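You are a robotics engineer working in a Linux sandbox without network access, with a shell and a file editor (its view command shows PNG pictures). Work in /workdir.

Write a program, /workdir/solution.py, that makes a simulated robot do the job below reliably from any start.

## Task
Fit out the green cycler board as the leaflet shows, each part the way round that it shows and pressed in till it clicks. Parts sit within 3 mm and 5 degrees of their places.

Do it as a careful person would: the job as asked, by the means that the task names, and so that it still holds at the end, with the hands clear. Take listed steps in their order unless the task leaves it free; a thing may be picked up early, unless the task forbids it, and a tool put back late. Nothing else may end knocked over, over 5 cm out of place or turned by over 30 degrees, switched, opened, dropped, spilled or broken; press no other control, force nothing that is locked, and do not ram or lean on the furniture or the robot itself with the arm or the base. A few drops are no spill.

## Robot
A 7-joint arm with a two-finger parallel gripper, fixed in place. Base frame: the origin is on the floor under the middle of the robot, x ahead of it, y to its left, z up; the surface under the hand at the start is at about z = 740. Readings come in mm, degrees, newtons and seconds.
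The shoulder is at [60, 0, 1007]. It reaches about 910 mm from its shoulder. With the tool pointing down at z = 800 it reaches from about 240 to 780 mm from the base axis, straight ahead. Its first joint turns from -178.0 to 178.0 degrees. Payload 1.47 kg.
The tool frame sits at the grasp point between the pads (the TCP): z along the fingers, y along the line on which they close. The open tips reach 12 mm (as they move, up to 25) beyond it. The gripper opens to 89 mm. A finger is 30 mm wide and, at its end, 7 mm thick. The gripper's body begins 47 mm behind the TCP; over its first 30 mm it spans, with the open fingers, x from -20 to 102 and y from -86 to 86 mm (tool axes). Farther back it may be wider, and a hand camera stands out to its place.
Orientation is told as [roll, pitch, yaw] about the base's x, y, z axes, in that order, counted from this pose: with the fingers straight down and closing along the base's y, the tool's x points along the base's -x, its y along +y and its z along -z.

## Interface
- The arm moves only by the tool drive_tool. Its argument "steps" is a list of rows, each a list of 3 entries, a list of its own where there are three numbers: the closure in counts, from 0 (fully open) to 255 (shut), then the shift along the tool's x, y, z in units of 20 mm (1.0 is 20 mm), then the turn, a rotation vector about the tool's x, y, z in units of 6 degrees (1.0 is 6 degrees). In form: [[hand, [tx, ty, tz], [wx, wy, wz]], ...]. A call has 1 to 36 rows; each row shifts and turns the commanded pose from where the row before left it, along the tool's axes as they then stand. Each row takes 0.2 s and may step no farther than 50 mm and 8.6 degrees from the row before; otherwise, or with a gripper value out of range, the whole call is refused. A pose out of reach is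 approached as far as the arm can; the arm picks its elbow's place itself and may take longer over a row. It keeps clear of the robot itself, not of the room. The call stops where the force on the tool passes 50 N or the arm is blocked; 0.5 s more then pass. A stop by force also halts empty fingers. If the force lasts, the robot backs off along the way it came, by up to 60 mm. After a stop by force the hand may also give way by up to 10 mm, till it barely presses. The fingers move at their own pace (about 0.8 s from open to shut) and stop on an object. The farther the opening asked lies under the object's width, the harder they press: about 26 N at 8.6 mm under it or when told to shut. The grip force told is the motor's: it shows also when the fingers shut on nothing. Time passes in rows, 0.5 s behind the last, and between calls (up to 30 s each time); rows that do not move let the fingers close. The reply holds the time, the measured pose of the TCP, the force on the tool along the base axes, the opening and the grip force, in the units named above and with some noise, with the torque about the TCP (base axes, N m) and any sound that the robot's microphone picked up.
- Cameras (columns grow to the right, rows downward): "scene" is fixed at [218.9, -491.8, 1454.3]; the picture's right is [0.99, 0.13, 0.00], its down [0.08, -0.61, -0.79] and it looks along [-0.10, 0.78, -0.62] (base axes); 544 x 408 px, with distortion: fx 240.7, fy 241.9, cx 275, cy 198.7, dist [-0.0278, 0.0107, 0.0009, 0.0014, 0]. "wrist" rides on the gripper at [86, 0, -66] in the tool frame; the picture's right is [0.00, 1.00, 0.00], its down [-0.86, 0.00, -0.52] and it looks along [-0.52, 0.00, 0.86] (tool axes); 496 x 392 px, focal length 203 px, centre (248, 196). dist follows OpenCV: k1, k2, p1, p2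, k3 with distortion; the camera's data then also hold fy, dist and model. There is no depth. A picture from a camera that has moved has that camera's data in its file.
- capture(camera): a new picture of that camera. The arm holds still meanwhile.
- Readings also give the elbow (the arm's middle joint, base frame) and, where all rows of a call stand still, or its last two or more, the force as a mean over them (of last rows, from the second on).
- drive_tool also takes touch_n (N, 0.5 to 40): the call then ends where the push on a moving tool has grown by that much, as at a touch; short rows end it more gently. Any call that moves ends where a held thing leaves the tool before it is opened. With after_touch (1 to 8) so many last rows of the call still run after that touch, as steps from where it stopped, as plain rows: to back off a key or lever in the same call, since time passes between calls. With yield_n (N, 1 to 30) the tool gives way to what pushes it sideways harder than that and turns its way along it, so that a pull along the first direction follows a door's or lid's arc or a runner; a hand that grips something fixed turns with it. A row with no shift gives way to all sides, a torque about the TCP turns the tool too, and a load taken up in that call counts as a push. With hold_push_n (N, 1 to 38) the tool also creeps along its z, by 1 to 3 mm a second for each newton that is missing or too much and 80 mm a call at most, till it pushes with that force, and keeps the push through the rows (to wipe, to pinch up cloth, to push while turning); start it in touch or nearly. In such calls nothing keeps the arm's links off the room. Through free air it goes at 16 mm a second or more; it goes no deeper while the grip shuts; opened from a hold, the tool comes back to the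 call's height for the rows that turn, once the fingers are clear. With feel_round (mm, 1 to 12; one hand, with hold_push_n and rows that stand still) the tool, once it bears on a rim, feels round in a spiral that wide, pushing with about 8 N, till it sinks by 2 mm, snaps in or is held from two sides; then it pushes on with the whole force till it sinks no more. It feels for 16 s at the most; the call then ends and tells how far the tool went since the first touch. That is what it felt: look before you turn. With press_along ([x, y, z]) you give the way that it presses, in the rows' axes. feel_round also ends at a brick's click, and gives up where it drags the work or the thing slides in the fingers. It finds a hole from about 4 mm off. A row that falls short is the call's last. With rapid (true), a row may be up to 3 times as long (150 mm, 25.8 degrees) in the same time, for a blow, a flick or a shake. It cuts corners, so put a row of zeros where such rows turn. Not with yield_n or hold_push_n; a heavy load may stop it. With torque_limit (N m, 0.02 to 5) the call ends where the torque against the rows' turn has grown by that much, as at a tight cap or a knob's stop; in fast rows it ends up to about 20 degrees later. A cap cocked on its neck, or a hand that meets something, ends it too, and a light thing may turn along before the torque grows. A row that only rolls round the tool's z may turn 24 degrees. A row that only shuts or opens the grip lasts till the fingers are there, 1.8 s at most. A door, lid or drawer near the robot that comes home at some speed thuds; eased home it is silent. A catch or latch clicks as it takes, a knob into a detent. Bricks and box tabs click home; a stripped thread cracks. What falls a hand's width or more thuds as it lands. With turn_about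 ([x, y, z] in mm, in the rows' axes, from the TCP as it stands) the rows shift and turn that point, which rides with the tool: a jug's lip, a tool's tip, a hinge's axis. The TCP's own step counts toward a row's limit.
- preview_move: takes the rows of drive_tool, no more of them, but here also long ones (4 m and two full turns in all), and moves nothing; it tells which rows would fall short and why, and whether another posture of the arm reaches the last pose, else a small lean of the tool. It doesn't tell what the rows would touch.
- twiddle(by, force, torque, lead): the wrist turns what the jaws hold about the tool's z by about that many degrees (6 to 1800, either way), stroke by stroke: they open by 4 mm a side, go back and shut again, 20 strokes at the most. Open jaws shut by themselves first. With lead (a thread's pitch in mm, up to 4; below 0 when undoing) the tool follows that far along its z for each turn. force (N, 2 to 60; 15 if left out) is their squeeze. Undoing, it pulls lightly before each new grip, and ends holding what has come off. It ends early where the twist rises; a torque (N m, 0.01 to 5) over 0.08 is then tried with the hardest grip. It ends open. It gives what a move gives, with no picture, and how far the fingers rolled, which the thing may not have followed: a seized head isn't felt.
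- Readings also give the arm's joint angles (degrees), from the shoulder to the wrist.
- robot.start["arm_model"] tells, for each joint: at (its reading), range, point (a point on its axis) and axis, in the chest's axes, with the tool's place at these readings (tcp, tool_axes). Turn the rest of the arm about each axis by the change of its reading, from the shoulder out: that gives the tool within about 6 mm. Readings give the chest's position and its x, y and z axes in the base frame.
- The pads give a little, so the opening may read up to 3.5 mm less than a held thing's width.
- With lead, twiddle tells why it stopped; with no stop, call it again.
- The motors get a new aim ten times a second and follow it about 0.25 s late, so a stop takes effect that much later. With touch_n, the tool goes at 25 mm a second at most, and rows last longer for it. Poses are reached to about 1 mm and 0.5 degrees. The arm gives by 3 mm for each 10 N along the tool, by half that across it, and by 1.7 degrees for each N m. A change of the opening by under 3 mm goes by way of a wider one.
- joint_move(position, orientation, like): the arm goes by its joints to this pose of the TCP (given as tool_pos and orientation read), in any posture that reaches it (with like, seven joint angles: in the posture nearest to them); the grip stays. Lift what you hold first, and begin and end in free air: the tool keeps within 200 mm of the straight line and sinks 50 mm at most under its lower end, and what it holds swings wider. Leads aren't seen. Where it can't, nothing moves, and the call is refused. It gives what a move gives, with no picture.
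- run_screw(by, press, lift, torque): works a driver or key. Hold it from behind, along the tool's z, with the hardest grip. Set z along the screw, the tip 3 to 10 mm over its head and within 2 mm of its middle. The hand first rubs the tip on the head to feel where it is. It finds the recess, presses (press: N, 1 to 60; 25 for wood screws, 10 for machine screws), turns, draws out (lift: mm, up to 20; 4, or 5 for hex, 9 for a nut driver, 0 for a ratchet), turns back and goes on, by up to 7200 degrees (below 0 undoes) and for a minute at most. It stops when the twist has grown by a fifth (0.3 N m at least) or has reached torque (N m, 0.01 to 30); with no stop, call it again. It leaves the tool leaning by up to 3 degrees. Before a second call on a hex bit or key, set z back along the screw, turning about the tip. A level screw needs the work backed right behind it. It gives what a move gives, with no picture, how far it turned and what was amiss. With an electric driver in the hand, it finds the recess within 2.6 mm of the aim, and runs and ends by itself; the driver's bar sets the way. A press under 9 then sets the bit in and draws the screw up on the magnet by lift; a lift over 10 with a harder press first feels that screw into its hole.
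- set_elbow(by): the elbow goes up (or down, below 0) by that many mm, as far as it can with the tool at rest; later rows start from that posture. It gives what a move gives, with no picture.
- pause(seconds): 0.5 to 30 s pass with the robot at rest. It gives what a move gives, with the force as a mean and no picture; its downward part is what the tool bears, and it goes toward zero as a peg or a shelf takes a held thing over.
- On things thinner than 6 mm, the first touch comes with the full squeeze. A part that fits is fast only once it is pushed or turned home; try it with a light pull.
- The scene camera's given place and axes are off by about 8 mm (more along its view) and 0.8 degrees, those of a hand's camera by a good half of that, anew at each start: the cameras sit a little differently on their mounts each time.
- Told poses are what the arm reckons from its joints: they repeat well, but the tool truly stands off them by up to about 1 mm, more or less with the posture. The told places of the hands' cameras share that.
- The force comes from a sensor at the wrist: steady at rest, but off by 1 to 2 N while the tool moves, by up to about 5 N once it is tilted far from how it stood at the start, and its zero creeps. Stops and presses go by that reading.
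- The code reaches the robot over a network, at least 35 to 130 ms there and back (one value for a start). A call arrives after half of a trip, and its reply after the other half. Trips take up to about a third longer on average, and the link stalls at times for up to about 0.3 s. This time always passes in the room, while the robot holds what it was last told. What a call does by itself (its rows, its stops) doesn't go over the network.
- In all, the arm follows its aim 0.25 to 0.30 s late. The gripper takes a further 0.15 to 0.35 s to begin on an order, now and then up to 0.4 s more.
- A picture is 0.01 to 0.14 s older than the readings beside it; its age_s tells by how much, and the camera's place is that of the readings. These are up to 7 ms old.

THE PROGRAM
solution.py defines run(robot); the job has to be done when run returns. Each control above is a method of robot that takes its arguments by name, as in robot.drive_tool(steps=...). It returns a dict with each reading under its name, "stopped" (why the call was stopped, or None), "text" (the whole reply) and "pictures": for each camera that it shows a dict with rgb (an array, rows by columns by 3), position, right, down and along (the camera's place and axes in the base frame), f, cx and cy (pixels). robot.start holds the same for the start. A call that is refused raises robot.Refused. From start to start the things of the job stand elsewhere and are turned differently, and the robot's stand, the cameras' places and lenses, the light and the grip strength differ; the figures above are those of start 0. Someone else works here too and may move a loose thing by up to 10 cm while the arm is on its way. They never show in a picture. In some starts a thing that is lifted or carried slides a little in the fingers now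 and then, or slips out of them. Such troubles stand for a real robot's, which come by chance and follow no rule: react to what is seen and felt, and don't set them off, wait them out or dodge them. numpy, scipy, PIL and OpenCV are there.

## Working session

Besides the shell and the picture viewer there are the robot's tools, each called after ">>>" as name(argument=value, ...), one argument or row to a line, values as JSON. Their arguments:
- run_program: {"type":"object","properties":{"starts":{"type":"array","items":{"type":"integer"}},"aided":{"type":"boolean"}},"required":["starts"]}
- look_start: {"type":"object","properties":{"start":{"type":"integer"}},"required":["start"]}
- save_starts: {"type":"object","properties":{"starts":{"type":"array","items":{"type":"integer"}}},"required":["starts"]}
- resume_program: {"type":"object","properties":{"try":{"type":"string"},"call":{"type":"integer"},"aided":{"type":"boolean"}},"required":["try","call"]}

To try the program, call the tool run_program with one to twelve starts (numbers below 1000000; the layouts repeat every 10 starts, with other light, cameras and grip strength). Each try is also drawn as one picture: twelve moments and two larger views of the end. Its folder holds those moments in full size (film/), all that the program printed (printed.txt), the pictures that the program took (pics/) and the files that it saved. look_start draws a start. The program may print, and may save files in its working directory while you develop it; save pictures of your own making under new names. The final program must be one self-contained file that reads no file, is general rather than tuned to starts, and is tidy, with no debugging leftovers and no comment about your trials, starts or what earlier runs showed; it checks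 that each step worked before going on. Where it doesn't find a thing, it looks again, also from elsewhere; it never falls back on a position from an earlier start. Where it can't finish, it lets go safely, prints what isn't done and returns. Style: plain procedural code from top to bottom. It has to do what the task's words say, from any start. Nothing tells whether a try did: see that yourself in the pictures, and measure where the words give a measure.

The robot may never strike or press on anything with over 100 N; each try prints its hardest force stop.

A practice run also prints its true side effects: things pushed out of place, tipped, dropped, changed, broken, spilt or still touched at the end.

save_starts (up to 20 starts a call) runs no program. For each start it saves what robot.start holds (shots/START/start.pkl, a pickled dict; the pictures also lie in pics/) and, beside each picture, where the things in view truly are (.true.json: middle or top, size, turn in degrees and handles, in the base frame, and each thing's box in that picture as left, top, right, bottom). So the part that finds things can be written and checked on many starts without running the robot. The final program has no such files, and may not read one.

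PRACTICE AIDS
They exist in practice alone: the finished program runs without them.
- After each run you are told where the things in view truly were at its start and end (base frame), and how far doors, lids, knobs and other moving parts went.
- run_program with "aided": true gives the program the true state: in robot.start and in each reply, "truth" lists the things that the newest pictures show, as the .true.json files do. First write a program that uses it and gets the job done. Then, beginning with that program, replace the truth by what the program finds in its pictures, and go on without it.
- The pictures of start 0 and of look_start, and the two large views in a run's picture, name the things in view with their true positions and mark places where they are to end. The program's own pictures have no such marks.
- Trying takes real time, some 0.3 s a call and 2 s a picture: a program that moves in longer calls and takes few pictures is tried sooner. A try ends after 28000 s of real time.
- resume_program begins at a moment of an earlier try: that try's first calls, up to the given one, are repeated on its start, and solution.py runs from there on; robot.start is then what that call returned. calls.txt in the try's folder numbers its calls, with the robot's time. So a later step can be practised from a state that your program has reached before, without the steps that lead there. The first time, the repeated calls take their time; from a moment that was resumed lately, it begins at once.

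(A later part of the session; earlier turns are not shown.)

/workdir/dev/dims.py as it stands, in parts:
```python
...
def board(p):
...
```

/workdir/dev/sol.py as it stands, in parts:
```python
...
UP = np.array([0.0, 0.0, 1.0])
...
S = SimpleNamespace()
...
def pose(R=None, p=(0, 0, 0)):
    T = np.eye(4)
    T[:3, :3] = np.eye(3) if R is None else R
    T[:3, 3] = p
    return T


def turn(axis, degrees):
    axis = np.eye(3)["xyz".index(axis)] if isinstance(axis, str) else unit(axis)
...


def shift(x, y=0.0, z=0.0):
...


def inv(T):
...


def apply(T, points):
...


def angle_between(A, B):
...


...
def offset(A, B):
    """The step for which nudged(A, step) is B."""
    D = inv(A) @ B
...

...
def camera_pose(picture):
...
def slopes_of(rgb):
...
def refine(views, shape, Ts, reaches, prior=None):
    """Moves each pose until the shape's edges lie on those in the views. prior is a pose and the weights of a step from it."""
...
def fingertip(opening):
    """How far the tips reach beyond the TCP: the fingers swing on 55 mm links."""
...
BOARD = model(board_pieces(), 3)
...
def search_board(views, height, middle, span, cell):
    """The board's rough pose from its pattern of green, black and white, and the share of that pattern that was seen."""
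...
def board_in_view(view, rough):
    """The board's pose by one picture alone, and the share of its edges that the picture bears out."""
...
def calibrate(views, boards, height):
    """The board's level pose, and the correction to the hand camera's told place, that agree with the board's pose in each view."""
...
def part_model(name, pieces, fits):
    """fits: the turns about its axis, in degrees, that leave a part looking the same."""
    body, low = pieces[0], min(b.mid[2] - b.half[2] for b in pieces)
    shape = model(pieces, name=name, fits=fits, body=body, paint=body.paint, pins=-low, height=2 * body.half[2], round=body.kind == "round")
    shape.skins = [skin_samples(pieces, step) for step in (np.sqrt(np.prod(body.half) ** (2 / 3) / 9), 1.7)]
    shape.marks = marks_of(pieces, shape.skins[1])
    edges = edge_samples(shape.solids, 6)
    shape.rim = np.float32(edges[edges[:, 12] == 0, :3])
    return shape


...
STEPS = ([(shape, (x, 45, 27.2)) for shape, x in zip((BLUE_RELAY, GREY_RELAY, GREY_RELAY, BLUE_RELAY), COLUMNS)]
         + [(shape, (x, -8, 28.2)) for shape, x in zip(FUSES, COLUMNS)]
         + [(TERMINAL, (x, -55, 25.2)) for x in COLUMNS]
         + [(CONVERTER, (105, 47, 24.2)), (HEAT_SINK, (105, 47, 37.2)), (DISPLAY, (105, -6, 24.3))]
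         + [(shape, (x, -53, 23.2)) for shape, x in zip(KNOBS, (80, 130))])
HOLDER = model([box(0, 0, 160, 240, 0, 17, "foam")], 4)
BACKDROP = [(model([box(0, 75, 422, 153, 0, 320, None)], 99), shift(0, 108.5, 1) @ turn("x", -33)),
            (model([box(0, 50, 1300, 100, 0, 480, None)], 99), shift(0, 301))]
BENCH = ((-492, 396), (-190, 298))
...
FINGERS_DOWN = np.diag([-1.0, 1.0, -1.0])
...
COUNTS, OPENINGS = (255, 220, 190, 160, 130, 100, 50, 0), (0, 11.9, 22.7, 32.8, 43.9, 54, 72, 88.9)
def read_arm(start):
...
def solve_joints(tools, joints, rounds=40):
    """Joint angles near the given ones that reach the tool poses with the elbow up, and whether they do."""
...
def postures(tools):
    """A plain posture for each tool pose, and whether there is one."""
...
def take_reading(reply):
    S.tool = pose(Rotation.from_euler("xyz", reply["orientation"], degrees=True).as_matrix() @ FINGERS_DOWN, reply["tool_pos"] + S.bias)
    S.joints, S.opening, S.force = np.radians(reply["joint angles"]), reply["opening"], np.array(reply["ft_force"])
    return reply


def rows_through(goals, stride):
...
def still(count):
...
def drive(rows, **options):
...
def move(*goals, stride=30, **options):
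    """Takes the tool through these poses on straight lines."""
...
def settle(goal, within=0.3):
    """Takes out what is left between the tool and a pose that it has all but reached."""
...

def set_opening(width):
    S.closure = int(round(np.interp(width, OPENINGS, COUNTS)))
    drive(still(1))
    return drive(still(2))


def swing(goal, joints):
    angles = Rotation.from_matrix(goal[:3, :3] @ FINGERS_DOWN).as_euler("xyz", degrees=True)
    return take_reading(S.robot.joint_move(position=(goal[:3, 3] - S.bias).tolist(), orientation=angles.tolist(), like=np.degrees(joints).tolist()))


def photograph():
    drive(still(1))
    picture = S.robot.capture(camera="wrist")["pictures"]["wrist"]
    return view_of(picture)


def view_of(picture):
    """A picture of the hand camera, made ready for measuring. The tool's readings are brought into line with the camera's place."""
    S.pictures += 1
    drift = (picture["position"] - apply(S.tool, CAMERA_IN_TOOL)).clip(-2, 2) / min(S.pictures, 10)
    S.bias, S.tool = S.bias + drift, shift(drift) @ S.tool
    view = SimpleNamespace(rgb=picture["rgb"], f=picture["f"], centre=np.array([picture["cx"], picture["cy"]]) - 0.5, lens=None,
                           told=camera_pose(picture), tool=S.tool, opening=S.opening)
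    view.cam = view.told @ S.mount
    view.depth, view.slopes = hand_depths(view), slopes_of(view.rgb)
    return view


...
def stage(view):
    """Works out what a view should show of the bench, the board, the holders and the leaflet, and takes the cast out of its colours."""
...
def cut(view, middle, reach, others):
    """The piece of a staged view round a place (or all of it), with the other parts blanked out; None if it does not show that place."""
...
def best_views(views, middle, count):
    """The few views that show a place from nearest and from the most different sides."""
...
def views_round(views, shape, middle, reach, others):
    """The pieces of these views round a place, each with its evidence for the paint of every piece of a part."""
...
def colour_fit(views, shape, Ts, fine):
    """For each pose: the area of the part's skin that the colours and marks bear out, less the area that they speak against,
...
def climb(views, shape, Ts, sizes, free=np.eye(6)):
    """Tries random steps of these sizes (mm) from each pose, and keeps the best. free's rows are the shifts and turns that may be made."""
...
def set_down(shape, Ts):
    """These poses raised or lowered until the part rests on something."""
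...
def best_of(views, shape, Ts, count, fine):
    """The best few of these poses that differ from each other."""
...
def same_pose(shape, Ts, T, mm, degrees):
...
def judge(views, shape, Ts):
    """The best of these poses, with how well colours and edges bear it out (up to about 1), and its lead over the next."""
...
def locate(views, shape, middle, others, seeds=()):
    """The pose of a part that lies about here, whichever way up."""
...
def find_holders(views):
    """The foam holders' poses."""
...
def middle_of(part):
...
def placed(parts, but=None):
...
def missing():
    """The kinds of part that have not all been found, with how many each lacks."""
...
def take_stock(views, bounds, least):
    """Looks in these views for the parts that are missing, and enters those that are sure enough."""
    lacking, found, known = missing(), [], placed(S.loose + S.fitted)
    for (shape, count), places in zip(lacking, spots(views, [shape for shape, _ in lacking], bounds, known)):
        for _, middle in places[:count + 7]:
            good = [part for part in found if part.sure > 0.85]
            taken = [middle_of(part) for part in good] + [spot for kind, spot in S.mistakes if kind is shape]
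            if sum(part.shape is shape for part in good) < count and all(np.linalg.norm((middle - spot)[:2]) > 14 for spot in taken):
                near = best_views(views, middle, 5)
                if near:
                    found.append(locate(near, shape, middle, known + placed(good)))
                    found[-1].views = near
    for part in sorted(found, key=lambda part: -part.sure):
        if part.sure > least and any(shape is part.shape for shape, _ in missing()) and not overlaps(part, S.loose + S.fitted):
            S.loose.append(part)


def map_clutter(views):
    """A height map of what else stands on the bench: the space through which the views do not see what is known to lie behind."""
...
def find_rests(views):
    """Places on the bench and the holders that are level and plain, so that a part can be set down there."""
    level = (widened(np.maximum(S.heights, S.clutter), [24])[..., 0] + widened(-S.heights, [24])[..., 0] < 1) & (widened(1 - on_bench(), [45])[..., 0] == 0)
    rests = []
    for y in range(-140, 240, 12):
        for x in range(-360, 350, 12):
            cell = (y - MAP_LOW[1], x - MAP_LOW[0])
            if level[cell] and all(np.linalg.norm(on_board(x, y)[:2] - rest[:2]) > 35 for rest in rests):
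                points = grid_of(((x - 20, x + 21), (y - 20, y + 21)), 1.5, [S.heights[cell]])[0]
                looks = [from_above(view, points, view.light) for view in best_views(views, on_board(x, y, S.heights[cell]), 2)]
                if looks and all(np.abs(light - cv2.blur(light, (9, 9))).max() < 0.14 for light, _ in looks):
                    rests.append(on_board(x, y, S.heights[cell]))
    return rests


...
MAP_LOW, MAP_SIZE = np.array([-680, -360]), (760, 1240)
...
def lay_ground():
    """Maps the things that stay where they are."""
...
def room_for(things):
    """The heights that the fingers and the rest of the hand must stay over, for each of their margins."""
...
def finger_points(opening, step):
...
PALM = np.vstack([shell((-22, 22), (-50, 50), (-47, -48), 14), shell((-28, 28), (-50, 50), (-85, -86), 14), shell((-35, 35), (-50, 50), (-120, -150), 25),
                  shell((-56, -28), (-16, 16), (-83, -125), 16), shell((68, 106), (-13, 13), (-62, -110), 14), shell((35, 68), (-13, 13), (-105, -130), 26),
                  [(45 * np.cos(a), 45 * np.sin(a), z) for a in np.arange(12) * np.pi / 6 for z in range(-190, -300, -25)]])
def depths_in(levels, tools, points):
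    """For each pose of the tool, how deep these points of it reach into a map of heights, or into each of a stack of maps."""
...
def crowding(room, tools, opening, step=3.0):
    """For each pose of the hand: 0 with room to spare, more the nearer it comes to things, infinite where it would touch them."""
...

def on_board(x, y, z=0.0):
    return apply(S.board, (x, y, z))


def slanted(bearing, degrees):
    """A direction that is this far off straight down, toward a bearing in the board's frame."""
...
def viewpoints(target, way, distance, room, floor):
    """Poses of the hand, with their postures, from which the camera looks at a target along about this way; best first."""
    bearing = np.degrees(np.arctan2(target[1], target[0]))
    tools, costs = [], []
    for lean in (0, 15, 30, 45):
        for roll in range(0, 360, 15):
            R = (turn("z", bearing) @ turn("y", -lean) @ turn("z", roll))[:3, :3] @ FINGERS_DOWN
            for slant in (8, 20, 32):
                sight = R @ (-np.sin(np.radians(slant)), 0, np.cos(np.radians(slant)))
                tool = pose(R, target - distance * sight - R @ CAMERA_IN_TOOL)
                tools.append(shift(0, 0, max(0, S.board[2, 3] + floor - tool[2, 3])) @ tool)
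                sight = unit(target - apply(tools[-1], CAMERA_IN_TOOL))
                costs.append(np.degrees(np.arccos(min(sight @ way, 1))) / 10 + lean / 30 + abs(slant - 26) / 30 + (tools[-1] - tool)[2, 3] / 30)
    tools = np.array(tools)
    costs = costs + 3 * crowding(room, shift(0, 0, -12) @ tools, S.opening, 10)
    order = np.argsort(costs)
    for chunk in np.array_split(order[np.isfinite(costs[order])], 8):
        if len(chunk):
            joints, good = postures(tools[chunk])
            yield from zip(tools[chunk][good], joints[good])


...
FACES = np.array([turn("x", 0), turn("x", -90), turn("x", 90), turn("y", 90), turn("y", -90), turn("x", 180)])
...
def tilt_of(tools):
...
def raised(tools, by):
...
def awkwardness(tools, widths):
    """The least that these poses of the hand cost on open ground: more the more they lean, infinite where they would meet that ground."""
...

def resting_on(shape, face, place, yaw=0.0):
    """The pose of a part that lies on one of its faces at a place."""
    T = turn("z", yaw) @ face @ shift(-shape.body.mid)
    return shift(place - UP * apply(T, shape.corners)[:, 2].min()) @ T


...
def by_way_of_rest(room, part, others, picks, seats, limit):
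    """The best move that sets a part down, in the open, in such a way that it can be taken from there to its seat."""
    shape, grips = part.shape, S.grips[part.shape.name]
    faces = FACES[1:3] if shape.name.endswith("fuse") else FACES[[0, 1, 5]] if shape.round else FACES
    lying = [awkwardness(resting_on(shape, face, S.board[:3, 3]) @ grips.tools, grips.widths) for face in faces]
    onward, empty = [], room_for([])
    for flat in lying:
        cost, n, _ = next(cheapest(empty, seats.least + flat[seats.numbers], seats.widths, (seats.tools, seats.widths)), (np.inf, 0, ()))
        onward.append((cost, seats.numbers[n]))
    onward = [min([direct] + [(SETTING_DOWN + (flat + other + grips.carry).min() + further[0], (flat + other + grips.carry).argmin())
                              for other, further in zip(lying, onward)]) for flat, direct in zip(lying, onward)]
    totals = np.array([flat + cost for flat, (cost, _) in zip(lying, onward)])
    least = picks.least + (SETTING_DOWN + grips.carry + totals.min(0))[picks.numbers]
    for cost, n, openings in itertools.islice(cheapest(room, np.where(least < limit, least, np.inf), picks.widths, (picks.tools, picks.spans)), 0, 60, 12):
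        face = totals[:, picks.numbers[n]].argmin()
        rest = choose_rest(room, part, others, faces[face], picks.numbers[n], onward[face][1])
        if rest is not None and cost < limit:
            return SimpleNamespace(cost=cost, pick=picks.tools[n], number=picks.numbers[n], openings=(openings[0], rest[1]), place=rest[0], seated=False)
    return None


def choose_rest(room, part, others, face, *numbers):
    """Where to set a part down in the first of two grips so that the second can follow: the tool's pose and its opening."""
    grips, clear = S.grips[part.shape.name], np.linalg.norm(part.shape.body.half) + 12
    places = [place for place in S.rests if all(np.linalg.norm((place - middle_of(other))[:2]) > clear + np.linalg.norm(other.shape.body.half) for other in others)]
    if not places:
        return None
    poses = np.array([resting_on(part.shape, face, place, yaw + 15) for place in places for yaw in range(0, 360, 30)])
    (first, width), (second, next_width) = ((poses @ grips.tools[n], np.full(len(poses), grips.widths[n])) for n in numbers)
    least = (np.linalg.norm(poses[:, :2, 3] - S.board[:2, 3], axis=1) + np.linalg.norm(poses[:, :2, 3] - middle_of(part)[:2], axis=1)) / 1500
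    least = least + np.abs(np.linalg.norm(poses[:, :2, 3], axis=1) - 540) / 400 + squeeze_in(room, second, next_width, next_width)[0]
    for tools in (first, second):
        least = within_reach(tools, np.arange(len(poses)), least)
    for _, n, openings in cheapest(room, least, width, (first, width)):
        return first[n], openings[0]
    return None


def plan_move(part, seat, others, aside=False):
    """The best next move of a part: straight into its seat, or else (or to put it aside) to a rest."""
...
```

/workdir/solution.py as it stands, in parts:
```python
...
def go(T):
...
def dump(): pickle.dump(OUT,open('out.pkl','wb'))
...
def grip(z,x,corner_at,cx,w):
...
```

```bash
cd /workdir
python - <<'E'
p='src/j_grips.py'; s=open(p).read()
s=s.replace('''        rest = choose_rest(room, part, others, faces[face], picks.numbers[n], onward[face][1])
''','''        rest = choose_rest(room, part, others, faces[face], *((grips.tools[k], grips.widths[k]) for k in (picks.numbers[n], onward[face][1])))
''')
s=s.replace('''def choose_rest(room, part, others, face, *numbers):''','''def choose_rest(room, part, others, face, *grips):''')
s=s.replace('''    grips, clear = S.grips[part.shape.name], np.linalg.norm(part.shape.body.half) + 12
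''','''    clear = np.linalg.norm(part.shape.body.half) + 12
''')
s=s.replace("((poses @ grips.tools[n], np.full(len(poses), grips.widths[n])) for n in numbers)","((poses @ tool, np.full(len(poses), across)) for tool, across in grips)")
s=s.replace('''    faces = FACES[1:3] if shape.name.endswith("fuse") else FACES[[0, 1, 5]] if shape.round else FACES
''','''    faces = steady_faces(shape)
''')
s=s.replace('''def resting_on(''','''def steady_faces(shape):
    return FACES[1:3] if shape.name.endswith("fuse") else FACES[[0, 1, 5]] if shape.round else FACES


def resting_on(''')
open(p,'w').write(s)

p='src/e_arm.py'; s=open(p).read()
s=s.replace('''np.array(reply["ft_force"])
    return reply''','''np.array(reply["ft_force"])
    S.clicks += "snap" in str(reply.get("heard")) or "click" in str(reply.get("heard"))
    if reply["stopped"] or reply.get("heard"): note("   >", reply["stopped"], reply.get("heard"), S.force.round(1), S.opening)  #DEV
    return reply''')
a=s.index('def set_opening('); b=s.index('def swing(')
s=s[:a]+'''def aim_opening(width):
    S.closure = int(round(np.interp(width, OPENINGS, COUNTS)))


def set_opening(width):
    aim_opening(width)
    drive(still(1))
    drive(still(2))


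'''+s[b:]
a=s.index('def photograph('); b=s.index('def view_of(')
s=s[:a]+'''def photograph():
    drive(still(1))
    return view_of(S.robot.capture(camera="wrist")["pictures"]["wrist"])


'''+s[b:]
s=s.replace('''slopes_of(view.rgb)
    return view''','''slopes_of(view.rgb)
    keep(view)  #DEV
    return view''')
open(p,'w').write(s)

p='src/d_parts.py'; s=open(p).read()
s=s.replace('''round=body.kind == "round")
''','''round=body.kind == "round")
    shape.entry = 11 if shape.round else shape.pins
''')
open(p,'w').write(s)
E
cat >> src/i_look.py <<'E'


def look_at(target, way, distance, floor):
    """A view of a place, taken with the tool at least this high over the bench; None if the arm finds no way to take one."""
    room = room_for(placed(S.loose))
    aim_opening(OPENINGS[-1])
    for tool, joints in itertools.islice(viewpoints(target, way, distance, room, floor), 6):
        if travel(tool, joints):
            return photograph()
    return None


def looks_at(target, ways, distance, floor):
    return [stage(view) for view in (look_at(target, slanted(*way), distance, floor) for way in ways) if view is not None]


def survey(turned):
    """Views of the whole bench round the board."""
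    return [view for x, y, bearing in SURVEY for view in looks_at(on_board(x, y, 10), [(bearing + turned, 20)], 215, 130)]


def furnish(board, holders):
    S.board = board
    S.fixtures = [(BOARD, board)] + [(shape, board @ place) for shape, place in BACKDROP] + [(HOLDER, T) for T in holders]
    lay_ground()


def find_board(start):
    """Finds the board, and the hand camera's true place by looking at the board from several sides. Gives those views."""
    scene = start["pictures"]["scene"]
    views = [view_of(start["pictures"]["wrist"]),
             SimpleNamespace(rgb=scene["rgb"], f=scene["f"], centre=np.array([scene["cx"], scene["cy"]]) - 0.5, cam=camera_pose(scene),
                             lens=scene.get("dist"), depth=np.full(scene["rgb"].shape[:2], 1e6, np.float32))]
    for _ in range(3):
        furnish(search_board(views, BENCH_HEIGHT, S.tool[:2, 3], 460, 5)[0], [])
        fresh = [look_at(on_board(0, -5, 22), slanted(*way), 190, 90) for way in ((90, 5), (0, 38), (180, 38), (-90, 30), (70, 35))]
        fits = [(view, *board_in_view(view, S.board)) for view in fresh if view is not None]
        good = [(view, board) for view, board, share in fits if share > 0.35]
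        if len(good) >= 3:
            board, S.mount = calibrate(*zip(*good), BENCH_HEIGHT)
            furnish(board, [])
            return [stage(view) for view, _ in good]
        views += [view for view, _, _ in fits]
    return None


def rest_of(part):
    return [other for other in S.loose + S.fitted if other is not part]


def close_views(views, part):
    return views_round(views, part.shape, middle_of(part), part.shape.body.half.max() + 20, placed(rest_of(part)))


def lose(part):
    """Strikes a part off the lists, to be looked for round where it last was."""
    S.loose, S.fitted = ([other for other in parts if other is not part] for parts in (S.loose, S.fitted))
    S.traces.append(middle_of(part))
    note("lost", part.shape.name, spot(part.pose))  #DEV


def gone(part, view):
    """Whether a view clearly shows something else where a part was."""
    borne, shown = colour_fit(close_views([view], part), part.shape, part.pose[None], False)
    return shown[0] > 1.2 * np.prod(part.shape.body.half) ** (2 / 3) and borne[0] < -0.35 * shown[0]


def review(view):
    for part in [part for part in S.loose if np.linalg.norm(view.cam[:3, 3] - middle_of(part)) < 260 and gone(part, view)]:
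        lose(part)


def look_again(wanted):
    """Looks for missing parts: round where they last were, then, if the wanted kind is not found there, all over the bench."""
    traces, S.traces = S.traces, []
    for trace in traces:
        if missing():
            x, y = np.clip(apply(inv(S.board), trace)[:2], *np.transpose(BENCH) + [[30], [-30]])
            views = looks_at(on_board(x, y, 10), [(20, 22), (160, 22), (-90, 15)], 230, 130)
            for view in views:
                review(view)
            take_stock(views, np.clip([(x - 160, x + 160), (y - 160, y + 160)], *np.transpose(BENCH)[:, :, None]), 0.72)
    for turned in (90, 0):
        if not any(part.shape is wanted for part in S.loose):
            views = survey(turned) + looks_at(on_board(0, 0, 22), [(turned, 20), (turned + 180, 20)], 200, 110)
            for view in views:
                review(view)
            take_stock(views, BENCH, 0.55)
    S.traces = []


def refit(part, views):
    """Works a part's pose out anew from these views, whichever way up."""
    vars(part).update(vars(locate(views, part.shape, middle_of(part), placed(rest_of(part)), [part.pose])), views=views)
    note("refit", part.shape.name, len(views), spot(part.pose), "c%.2f e%.2f lead %.2f" % (part.colour, part.edges, part.lead))  #DEV


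def examine(part):
    """Looks at a part from nearby, from more sides as long as its pose is in doubt. Whether it is the part that it was taken for."""
    first, views = np.degrees(np.arctan2(*(inv(S.board) @ part.pose)[1::-1, 2])) if abs(part.pose[2, 2]) < 0.8 else 20, []
    for n, bearing in enumerate((180, 0, 90, 270)):
        if (part.sure > 0.78 and part.lead > 0.1 and n != 1) or (n == 3 and part.sure < 0.6):
            break
        views += looks_at(middle_of(part), [(first + bearing, 40)], 145, 70)
        if views and gone(part, views[-1]):
            lose(part)
            return False
        refit(part, views + best_views(part.views, middle_of(part), 5 - len(views)) if n == 0 else best_views(views + part.views[n:], middle_of(part), 5))
    if part.sure < 0.6:
        S.mistakes.append((part.shape, middle_of(part)))
        lose(part)
    return part.sure >= 0.6


def stiffness(mm, degrees):
    """Weights that hold a fit to a pose by about this much, along and about each axis of a part."""
    return np.diag(np.r_[np.ones(3) / np.square(mm), np.ones(3) / np.radians(degrees) ** 2])


def track(part, view):
    """Fits a part's pose to one more view, close to where it was. Whether that view bears it out."""
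    views = close_views([view], part)
    if not views or gone(part, view):
        return False
    fit = judge(views, part.shape, refine(views, part.shape, part.pose[None], [4, 3, 2, 2, 2], (part.pose, stiffness(0.6, 1.2))))
    note("track", np.r_[(fit.pose - part.pose)[:3, 3], angle_between(fit.pose, part.pose)].round(1), "c%.2f e%.2f" % (fit.colour, fit.edges))  #DEV
    keep_fit(view, fit)  #DEV
    if fit.sure < 0.62:
        return False
    part.pose, part.views = fit.pose, [view] + part.views[:4]
    return True


def fit_in_hand(part, view, grip):
    """The pose of the tool in the frame of the part that it holds, which may have slid or turned between the pads."""
    shape, due = part.shape, view.tool @ inv(grip)
    part.pose, across = due, np.abs(grip[:3, 1]) > 0.9
    views, (x, y, z) = close_views([view], part), view.tool[:3, :3].T
    free = np.array([np.r_[x, 0, 0, 0], np.r_[z, 0, 0, 0], np.r_[0, 0, 0, y]])
    middle = shift(middle_of(part))
    Ts = np.array([shift(a * x + b * z) @ middle @ turn(y, c) @ inv(middle) @ due for a in (-6, 0, 6) for b in (-5, 0, 5, 10) for c in (-30, -15, 0, 15, 30)])
    Ts = climb(views, shape, best_of(views, shape, Ts, 10, True), [2, 1.5, 1], free)
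    held = refine(views, shape, due[None], [3, 2, 2, 2], (due, stiffness(0.7, np.where(across, 1.5, 0.3))))
    slid = refine(views, shape, np.concatenate([due[None], Ts]), [4, 3, 3, 2, 2, 2], (due, stiffness(np.where(across, 0.7, 20), np.where(across, 40, 0.3))))
    held, slid = judge(views, shape, held), judge(views, shape, slid)
    fit = slid if slid.edges + slid.colour / 2 > held.edges + held.colour / 2 + 0.08 else held
    note("in hand", *["%s c%.2f e%.2f" % (show6(inv(view.tool) @ due @ shift(shape.body.mid), inv(view.tool) @ f.pose @ shift(shape.body.mid)), f.colour, f.edges) for f in (held, slid)], "slid" if fit is slid else "")  #DEV
    keep_fit(view, fit)  #DEV
    part.pose = fit.pose
    return inv(fit.pose) @ view.tool


def board_here(view):
    """The board's pose as this view has it."""
    near = cut(view, None, None, placed(S.loose + S.fitted))
    return refine([near], BOARD, S.board[None], [3, 2, 2], (S.board, stiffness((1, 1, 0.2), (0.02, 0.02, 0.05))))[0]
E
python - <<'E'
p='/workdir/src/i_look.py'; s=open(p).read()
s=s.replace('''def on_board(''','''SURVEY = ((130, -140, 160), (280, -140, 30), (380, -90, 180), (380, 70, 60), (290, 190, 90), (280, 170, 200), (200, 0, -60), (-30, -140, 0),
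          (-200, -140, 120), (-200, 20, 0), (-290, 190, 70), (-310, 190, -60), (-410, 90, 180), (-400, -60, 60), (-360, -140, 200))


def on_board(''',1).replace("looking\n\nSURVEY","looking\n\nSURVEY")
s=s.replace('crowding(room, shift(0, 0, -12) @ tools, S.opening, 10)','crowding(room, shift(0, 0, -12) @ tools, OPENINGS[-1], 10)')
open(p,'w').write(s)
p='/workdir/src/d_parts.py'; s=open(p).read()
s+="BENCH_HEIGHT = 740\n"
open(p,'w').write(s)
p='/workdir/src/h_room.py'; s=open(p).read()
s+='''

def aloft(tool):
    """A pose straight above this one, in which the hand and what it holds are well clear of all that lies on the bench."""
    points = apply(tool, np.vstack([finger_points(S.opening, 99), PALM]))
    return shift(0, 0, max(0, S.board[2, 3] + (105 if S.held else 80) - points[:, 2].min())) @ tool


def arrived(goal, mm=3):
    return np.linalg.norm((S.tool - goal)[:3, 3]) < mm and angle_between(S.tool, goal) < mm


def travel(goal, joints=None):
    """Takes the tool up, across and down to a pose. Whether it got there."""
    if np.linalg.norm((S.tool - goal)[:2, 3]) < 12 and angle_between(S.tool, goal) < 12:
        move(goal)
        return arrived(goal)
    move(aloft(S.tool))
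    over, lean = aloft(goal), np.cross(goal[:3, 2], -UP)
    for upright, higher in ((0, 0), (0, 40), (0.5, 0), (1, 0), (1, 80)):
        via = shift(over[:3, 3] + higher * UP) @ turn(lean + 1e-9, upright * tilt_of(goal)) @ pose(over[:3, :3])
        like, good = postures(via[None]) if joints is None else solve_joints(via[None], joints[None])
        try:
            if good[0] and not swing(via, like[0])["stopped"]:
                if not arrived(goal, 1.5):
                    move(over, goal)
                return arrived(goal)
        except S.robot.Refused as error:
            note("refused", upright, higher, str(error)[:90])  #DEV
            continue
        if S.held and S.opening < 4:
            break
    return False
'''
s=s.replace("except S.robot.Refused as error:","except S.robot.Refused:").replace(", str(error)[:90])",")")
open(p,'w').write(s)
E
cat > src/k_job.py <<'E'


# ---------------------------------------------------------------- the job

def holds(width):
    return width - 4.5 < S.opening < width + 2.5


def back_off(opening):
    """Lets go and draws the fingers out."""
    S.held = None
    set_opening(opening)
    move(raised(S.tool, 12), raised(S.tool, 42), stride=12)


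def pick_up(part, plan, width):
    """Takes a part as planned, after a last look at it. Whether it is in the hand."""
    before, corners = part.pose, apply(part.pose, part.shape.corners)
    tips = apply(plan.pick, finger_points(plan.openings[0], 99))
    height = max(corners[:, 2].max() + 12 - tips[:, 2].min(), 20)
    aim_opening(plan.openings[0])
    if not travel(raised(plan.pick, height)):
        S.failures.append(plan.pick)
        return False
    view, count = stage(photograph()), len(S.loose)
    review(view)
    if len(S.loose) < count:
        return False
    if not track(part, view):
        part.sure, part.views = 0.6, [view]
        return False
    if not part.shape.round and len(part.views) > 2 and not getattr(part, "checked", False):
        tracked, part.checked = part.pose, True
        refit(part, part.views)
        part.pose = tracked if same_pose(part.shape, tracked, part.pose, 2.5, 8) else part.pose
    if not same_pose(part.shape, before, part.pose, 2, 5):
        return False
    goal = shift(middle_of(part) - apply(before, part.shape.body.mid)) @ plan.pick if part.shape.round else part.pose @ inv(before) @ plan.pick
    move(raised(goal, height - 8))
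    settle(raised(goal, height - 8), 0.5)
    move(goal, stride=5, touch_n=6)
    note("down", show6(goal, S.tool), S.force.round(1))  #DEV
    if arrived(goal, 2.5):
        set_opening(0)
        note("shut", S.opening, width, S.force.round(1))  #DEV
        if holds(width):
            S.held, plan.grip = part, plan.grip @ inv(goal) @ S.tool
            move(raised(S.tool, 6), raised(S.tool, 20), stride=6)
            return True
    S.failures.append(plan.pick)
    back_off(plan.openings[0])
    part.sure, part.views = 0.6, []
    return False


def hover_over(part, plan, width, height):
    """Brings the held part over its place and sees how it sits in the hand. Gives the view, or None if the part is not there."""
    target = plan.target
    if not travel(shift(0, 0, height) @ target @ plan.grip) or not holds(width):
        return None
    view = stage(photograph())
    plan.grip = fit_in_hand(part, view, plan.grip)
    return view


def set_down_at(part, plan, width):
    """Sets the held part down at a rest, and looks how it lies."""
    if hover_over(part, plan, width, 22) is None:
        return False
    goal = plan.target @ plan.grip
    move(shift(0, 0, 5) @ goal, stride=10)
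    move(shift(0, 0, -3) @ goal, stride=2, touch_n=3)
    note("set down", show6(goal, S.tool), S.force.round(1))  #DEV
    part.pose = set_down(part.shape, (S.tool @ inv(plan.grip))[None])[0]
    back_off(plan.openings[1])
    part.views, part.checked = [], True
    part.sure, part.lead = (1, 1) if track(part, stage(photograph())) else (0.6, 0)
    return True


def put_away(part, plan, width):
    """Sets down a held part that cannot go where it was to go."""
    part.pose, shape = S.tool @ inv(plan.grip), part.shape
    faces = steady_faces(shape)
    costs = awkwardness(np.array([resting_on(shape, face, S.board[:3, 3] + UP) @ plan.grip for face in faces]), np.full(len(faces), width))
    for face in faces[np.argsort(costs)[:np.isfinite(costs).sum()]]:
        others = [other for other in S.loose if other is not part]
        rest = choose_rest(room_for(placed(others)), part, others, face, (plan.grip, width), (plan.grip, width))
        if rest is not None and holds(width):
            plan.target, plan.openings = rest[0] @ inv(plan.grip), (0, rest[1])
            if set_down_at(part, plan, width):
                return
    if holds(width):
        travel(aloft(shift(min(S.rests, key=lambda rest: np.linalg.norm(rest - S.board[:3, 3]), default=on_board(0, -130))) @ pose(S.tool[:3, :3])))
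        move(shift(0, 0, -160) @ S.tool, stride=5, touch_n=4)
        part.pose = S.tool @ inv(plan.grip)
    back_off(min(width + 12, OPENINGS[-1]))
    lose(part)


def press_in(part, plan, width):
    """Feels the held part into its socket and presses it home. Whether it went in."""
    shape, S.clicks = part.shape, 0
    for _ in range(3):
        view = hover_over(part, plan, width, shape.entry + 14)
        if view is None:
            return False
        goal = board_here(view) @ inv(S.board) @ plan.target @ plan.grip
        note("board", show6(S.board, board_here(view)))  #DEV
        others = room_for(placed(S.loose, part))
        if depths_in(others.fingers, goal[None], finger_points(width, 4))[0, 0] > 2 or tilt_of(goal) > 68:
            return False
        move(shift(0, 0, shape.entry + 3) @ goal, stride=8)
        settle(shift(0, 0, shape.entry + 3) @ goal)
        move(shift(0, 0, -1) @ goal, stride=2, touch_n=4)
        note("touch", spot(S.tool @ inv(plan.grip), plan.target), S.force.round(1))  #DEV
        drive(still(10), hold_push_n=PUSH, feel_round=4, press_along=(-UP @ S.tool[:3, :3]).tolist())
        note("pushed", spot(S.tool @ inv(plan.grip), plan.target), S.force.round(1), S.clicks)  #DEV
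        if S.clicks or (S.tool - goal)[2, 3] < shape.entry - 4:
            return True
        move(shift(0, 0, 15) @ S.tool, stride=5)
    return False


def standing(part, seat, view):
    """How far a part stands over its seat, by a view; None if it is not in that seat the right way round."""
    shape, part.pose = part.shape, board_here(view) @ inv(S.board) @ seat
    views = close_views([view], part)
    if not views:
        return None
    Ts = np.array([part.pose @ shift(0, 0, z) @ turn("z", a) for z in np.arange(0, shape.entry + 1, 1.5) for a in (0, 180)])
    T = best_of(views, shape, Ts, 1, True)
    fit = judge(views, shape, refine(views, shape, T, [2, 2, 2], (T[0], stiffness((0.3, 0.3, 2), 0.6))))
    note("standing", spot(fit.pose, part.pose), "c%.2f e%.2f" % (fit.colour, fit.edges))  #DEV
    keep_fit(view, fit)  #DEV
    return (fit.pose - part.pose)[2, 3] if fit.sure > 0.55 and same_pose(shape, part.pose, fit.pose, 15, 10) else None


def press_on(part, seat):
    """Presses on a part with the shut fingertips."""
    top = apply(seat, (0, 0, part.shape.height - 0 * part.shape.pins))
    tools = np.array([shift(top + UP * fingertip(0)) @ pose(S.board[:3, :3]) @ turn("z", a) @ pose(FINGERS_DOWN) for a in (0, 180)])
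    joints, good = postures(tools)
    aim_opening(0)
    goal = tools[np.argmin(np.abs(joints[:, 6]) + 9 * ~good)]
    if travel(shift(0, 0, part.shape.entry + 8) @ goal):
        move(shift(0, 0, -1) @ goal, stride=3, touch_n=4)
        drive(still(12), hold_push_n=PUSH + 8)
        note("pressed on", spot(S.tool, goal), S.force.round(1), S.clicks)  #DEV
        back_off(60)


def seat_part(part, seat, plan):
    """Lets go of a part that has gone into its socket, and makes sure that it is home."""
    back_off(plan.openings[1])
    S.held = part
    height = standing(part, seat, stage(photograph()))
    S.held = None
    for _ in range(2):
        if height is not None and (not S.clicks or height > 1.5):
            press_on(part, seat)
            S.held = part
            height = standing(part, seat, stage(photograph()))
            S.held = None
    if height is None or height > 2:
        part.sure, part.views = 0.6, []
        return False
    S.loose, part.pose = [other for other in S.loose if other is not part], seat
    S.fitted.append(part)
    lay_ground()
    return True


def carry_out(part, plan, seat):
    """Makes one planned move. Whether the part is fitted after it."""
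    grips = S.grips[part.shape.name]
    width, plan.grip = grips.widths[plan.number], grips.tools[plan.number]
    plan.target = plan.place @ inv(plan.grip)
    note("plan", part.shape.name, "%.1f" % plan.cost, "seat" if plan.seated else "rest", spot(part.pose), "tilt", tilt_of(plan.pick).round(), tilt_of(plan.place).round(), np.round(plan.openings, 1), "carry %.1f press %.1f" % (grips.carry[plan.number], grips.press[plan.number]))  #DEV
    if not pick_up(part, plan, width):
        return False
    if plan.seated and press_in(part, plan, width):
        return seat_part(part, seat, plan)
    if plan.seated or not set_down_at(part, plan, width):
        S.failures.append(plan.place)
        put_away(part, plan, width)
    return False


def in_the_way(part, seat):
    """The loose parts that lie on the board near a seat."""
    return [other for other in S.loose if other is not part and (np.abs(apply(inv(S.board), middle_of(other))[:2]) < BOARD.pieces[0].half[:2] + 5).all()
            and np.linalg.norm((middle_of(other) - seat[:3, 3])[:2]) < 110 and other.tries < 4]


def fit_part(shape, seat):
    """Brings a part of this kind to its seat. Whether it is fitted."""
    for _ in range(14):
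        if S.traces or not any(part.shape is shape for part in S.loose):
            look_again(shape)
        choice = [part for part in S.loose if part.shape is shape]
        if not choice:
            return False
        part = min(choice, key=lambda part: (np.linalg.norm(middle_of(part) - seat[:3, 3]) > 40, part.tries // 3, -part.pose[2, 2]))
        mover = next(iter(in_the_way(part, seat)), part)
        mover.tries += 1
        if not examine(mover):
            continue
        home = seat if mover is part else S.board @ shift(next(at for kind, at in STEPS if kind is mover.shape))
        plan = plan_move(mover, home, [other for other in S.loose if other is not mover], mover is not part)
        if plan is None:
            note("no plan", mover.shape.name, spot(mover.pose))  #DEV
            mover.sure = min(mover.sure, 0.7)
        elif carry_out(mover, plan, seat):
            return True
    return False


def run(robot):
    vars(S).update(robot=robot, arm=read_arm(robot.start), bias=np.zeros(3), pictures=0, closure=0, clicks=0, mount=np.eye(4), tint=np.zeros(3), held=None,
                   loose=[], fitted=[], mistakes=[], traces=[], failures=[], grips={}, clutter=np.zeros(MAP_SIZE, np.float32))
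    take_reading(robot.start)
    views = find_board(robot.start)
    if views is None:
        print("Not done: the board was not found.")
        return
    views += survey(0)
    furnish(S.board, find_holders(views))
    views = [stage(view) for view in views]
    take_stock(views, BENCH, 0.55)
    S.clutter = map_clutter(views)
    S.rests = find_rests(views)
    note("stock", len(S.loose), len(S.rests), show6(np.eye(4), S.mount))  #DEV
    for n, (shape, at) in enumerate(STEPS):
        S.failures = []
        note("==== step", n, shape.name)  #DEV
        if not fit_part(shape, S.board @ shift(at)):
            print(f"Not done: the {shape.name} at {at[:2]} on the board.")
    move(aloft(S.tool))
    finish()  #DEV
E
sed -i 's/^def holds(width):/PUSH = 22\n\n\ndef holds(width):/; s/ - 0 \* part.shape.pins//' src/k_job.py
sed -i 's/found\[-1\].views = near/found[-1].views, found[-1].tries = near, 0/' src/g_find.py
cat > dev/dbg_tail.py <<'E'


# ---- dev only
import pickle, time
np.set_printoptions(precision=1, suppress=True, linewidth=200)
KEPT, FITS, T0, LOG = [], [], time.process_time(), []
def note(*a):
    line = "%4.0f #%d " % (getattr(S, "now", 0), len(KEPT) - 1) + " ".join(str(x) for x in a)
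    if hasattr(S, "robot"):
        with open("log.txt", "a") as f: print(line, file=f)
    elif getattr(S, "verbose", 0): print(line)
def show6(A, B): return offset(A, B) * [1, 1, 1, 57.3, 57.3, 57.3]
def spot(T, ref=None):
    if ref is not None: return show6(ref, T)
    M = inv(S.board) @ T
    return "%s t%.0f y%.0f" % (M[:3, 3].round(), np.degrees(np.arccos(np.clip(M[2, 2], -1, 1))), np.degrees(np.arctan2(M[1, 0], M[0, 0])))
def keep(view):
    view.n = len(KEPT)
    KEPT.append(dict(rgb=view.rgb, f=view.f, centre=view.centre, told=view.told, tool=view.tool, opening=view.opening,
                     loose=[(p.shape.name, p.pose) for p in S.loose], fitted=[(p.shape.name, p.pose) for p in S.fitted]))
def keep_fit(view, fit): FITS.append((view.n, fit.shape.name, fit.pose))
def finish():
    pickle.dump(dict(views=KEPT, fits=FITS, board=S.board, mount=S.mount, holders=[T for _, T in S.fixtures[3:]], clutter=S.clutter, rests=getattr(S, "rests", [])), open("out.pkl", "wb"))
    note("end; cpu %.0f" % (time.process_time() - T0), "fitted", len(S.fitted))
_take, _run = take_reading, run
def take_reading(reply):
    S.now = reply.get("t", 0)
    return _take(reply)
def run(robot):
    try: _run(robot)
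    except Exception:
        import traceback; note(traceback.format_exc()); finish(); raise
E
cat > dev/build.sh <<'E'
#!/bin/bash
cd /workdir; cat src/*.py dev/dbg_tail.py > dev/sol.py
E
cat > dev/dbg.sh <<'E'
#!/bin/bash
cd /workdir; dev/build.sh; cp dev/sol.py solution.py; python -c "import ast;ast.parse(open('solution.py').read())"; python -m pyflakes solution.py 2>/dev/null
E
cat > dev/final.sh <<'E'
#!/bin/bash
cd /workdir; cat src/*.py | grep -v '#DEV$' > solution.py; python -c "import solution"; wc -l solution.py
E
chmod +x dev/*.sh; dev/dbg.sh; python -c "
import sys; sys.path.insert(0,'dev'); import sol; print('ok')"
```

```text
ok
```

```bash
cd /workdir; ls; wc -l src/*.py; cat dev/dbg.sh dev/build.sh dev/final.sh; cat dev/dbg_tail.py
```

```text
dev
pics
runs
shots
solution.py
src
start0
  165 src/a_shapes.py
  123 src/b_edges.py
   29 src/c_hand.py
  107 src/d_board.py
   84 src/d_parts.py
  133 src/e_arm.py
  120 src/f_colours.py
  282 src/g_find.py
  112 src/h_room.py
  193 src/i_look.py
  215 src/j_grips.py
  243 src/k_job.py
 1806 total
#!/bin/bash
cd /workdir; dev/build.sh; cp dev/sol.py solution.py; python -c "import ast;ast.parse(open('solution.py').read())"; python -m pyflakes solution.py 2>/dev/null
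#!/bin/bash
cd /workdir; cat src/*.py dev/dbg_tail.py > dev/sol.py
#!/bin/bash
cd /workdir; cat src/*.py | grep -v '#DEV$' > solution.py; python -c "import solution"; wc -l solution.py


# ---- dev only
import pickle, time
np.set_printoptions(precision=1, suppress=True, linewidth=200)
KEPT, FITS, T0, LOG = [], [], time.process_time(), []
def note(*a):
    line = "%4.0f #%d " % (getattr(S, "now", 0), len(KEPT) - 1) + " ".join(str(x) for x in a)
    if hasattr(S, "robot"):
        with open("log.txt", "a") as f: print(line, file=f)
    elif getattr(S, "verbose", 0): print(line)
def show6(A, B): return offset(A, B) * [1, 1, 1, 57.3, 57.3, 57.3]
def spot(T, ref=None):
    if ref is not None: return show6(ref, T)
    M = inv(S.board) @ T
    return "%s t%.0f y%.0f" % (M[:3, 3].round(), np.degrees(np.arccos(np.clip(M[2, 2], -1, 1))), np.degrees(np.arctan2(M[1, 0], M[0, 0])))
def keep(view):
    view.n = len(KEPT)
    KEPT.append(dict(rgb=view.rgb, f=view.f, centre=view.centre, told=view.told, tool=view.tool, opening=view.opening,
                     loose=[(p.shape.name, p.pose) for p in S.loose], fitted=[(p.shape.name, p.pose) for p in S.fitted]))
def keep_fit(view, fit): FITS.append((view.n, fit.shape.name, fit.pose))
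def finish():
    pickle.dump(dict(views=KEPT, fits=FITS, board=S.board, mount=S.mount, holders=[T for _, T in S.fixtures[3:]], clutter=S.clutter, rests=getattr(S, "rests", [])), open("out.pkl", "wb"))
    note("end; cpu %.0f" % (time.process_time() - T0), "fitted", len(S.fitted))
_take, _run = take_reading, run
def take_reading(reply):
    S.now = reply.get("t", 0)
    return _take(reply)
def run(robot):
    try: _run(robot)
    except Exception:
        import traceback; note(traceback.format_exc()); finish(); raise
```

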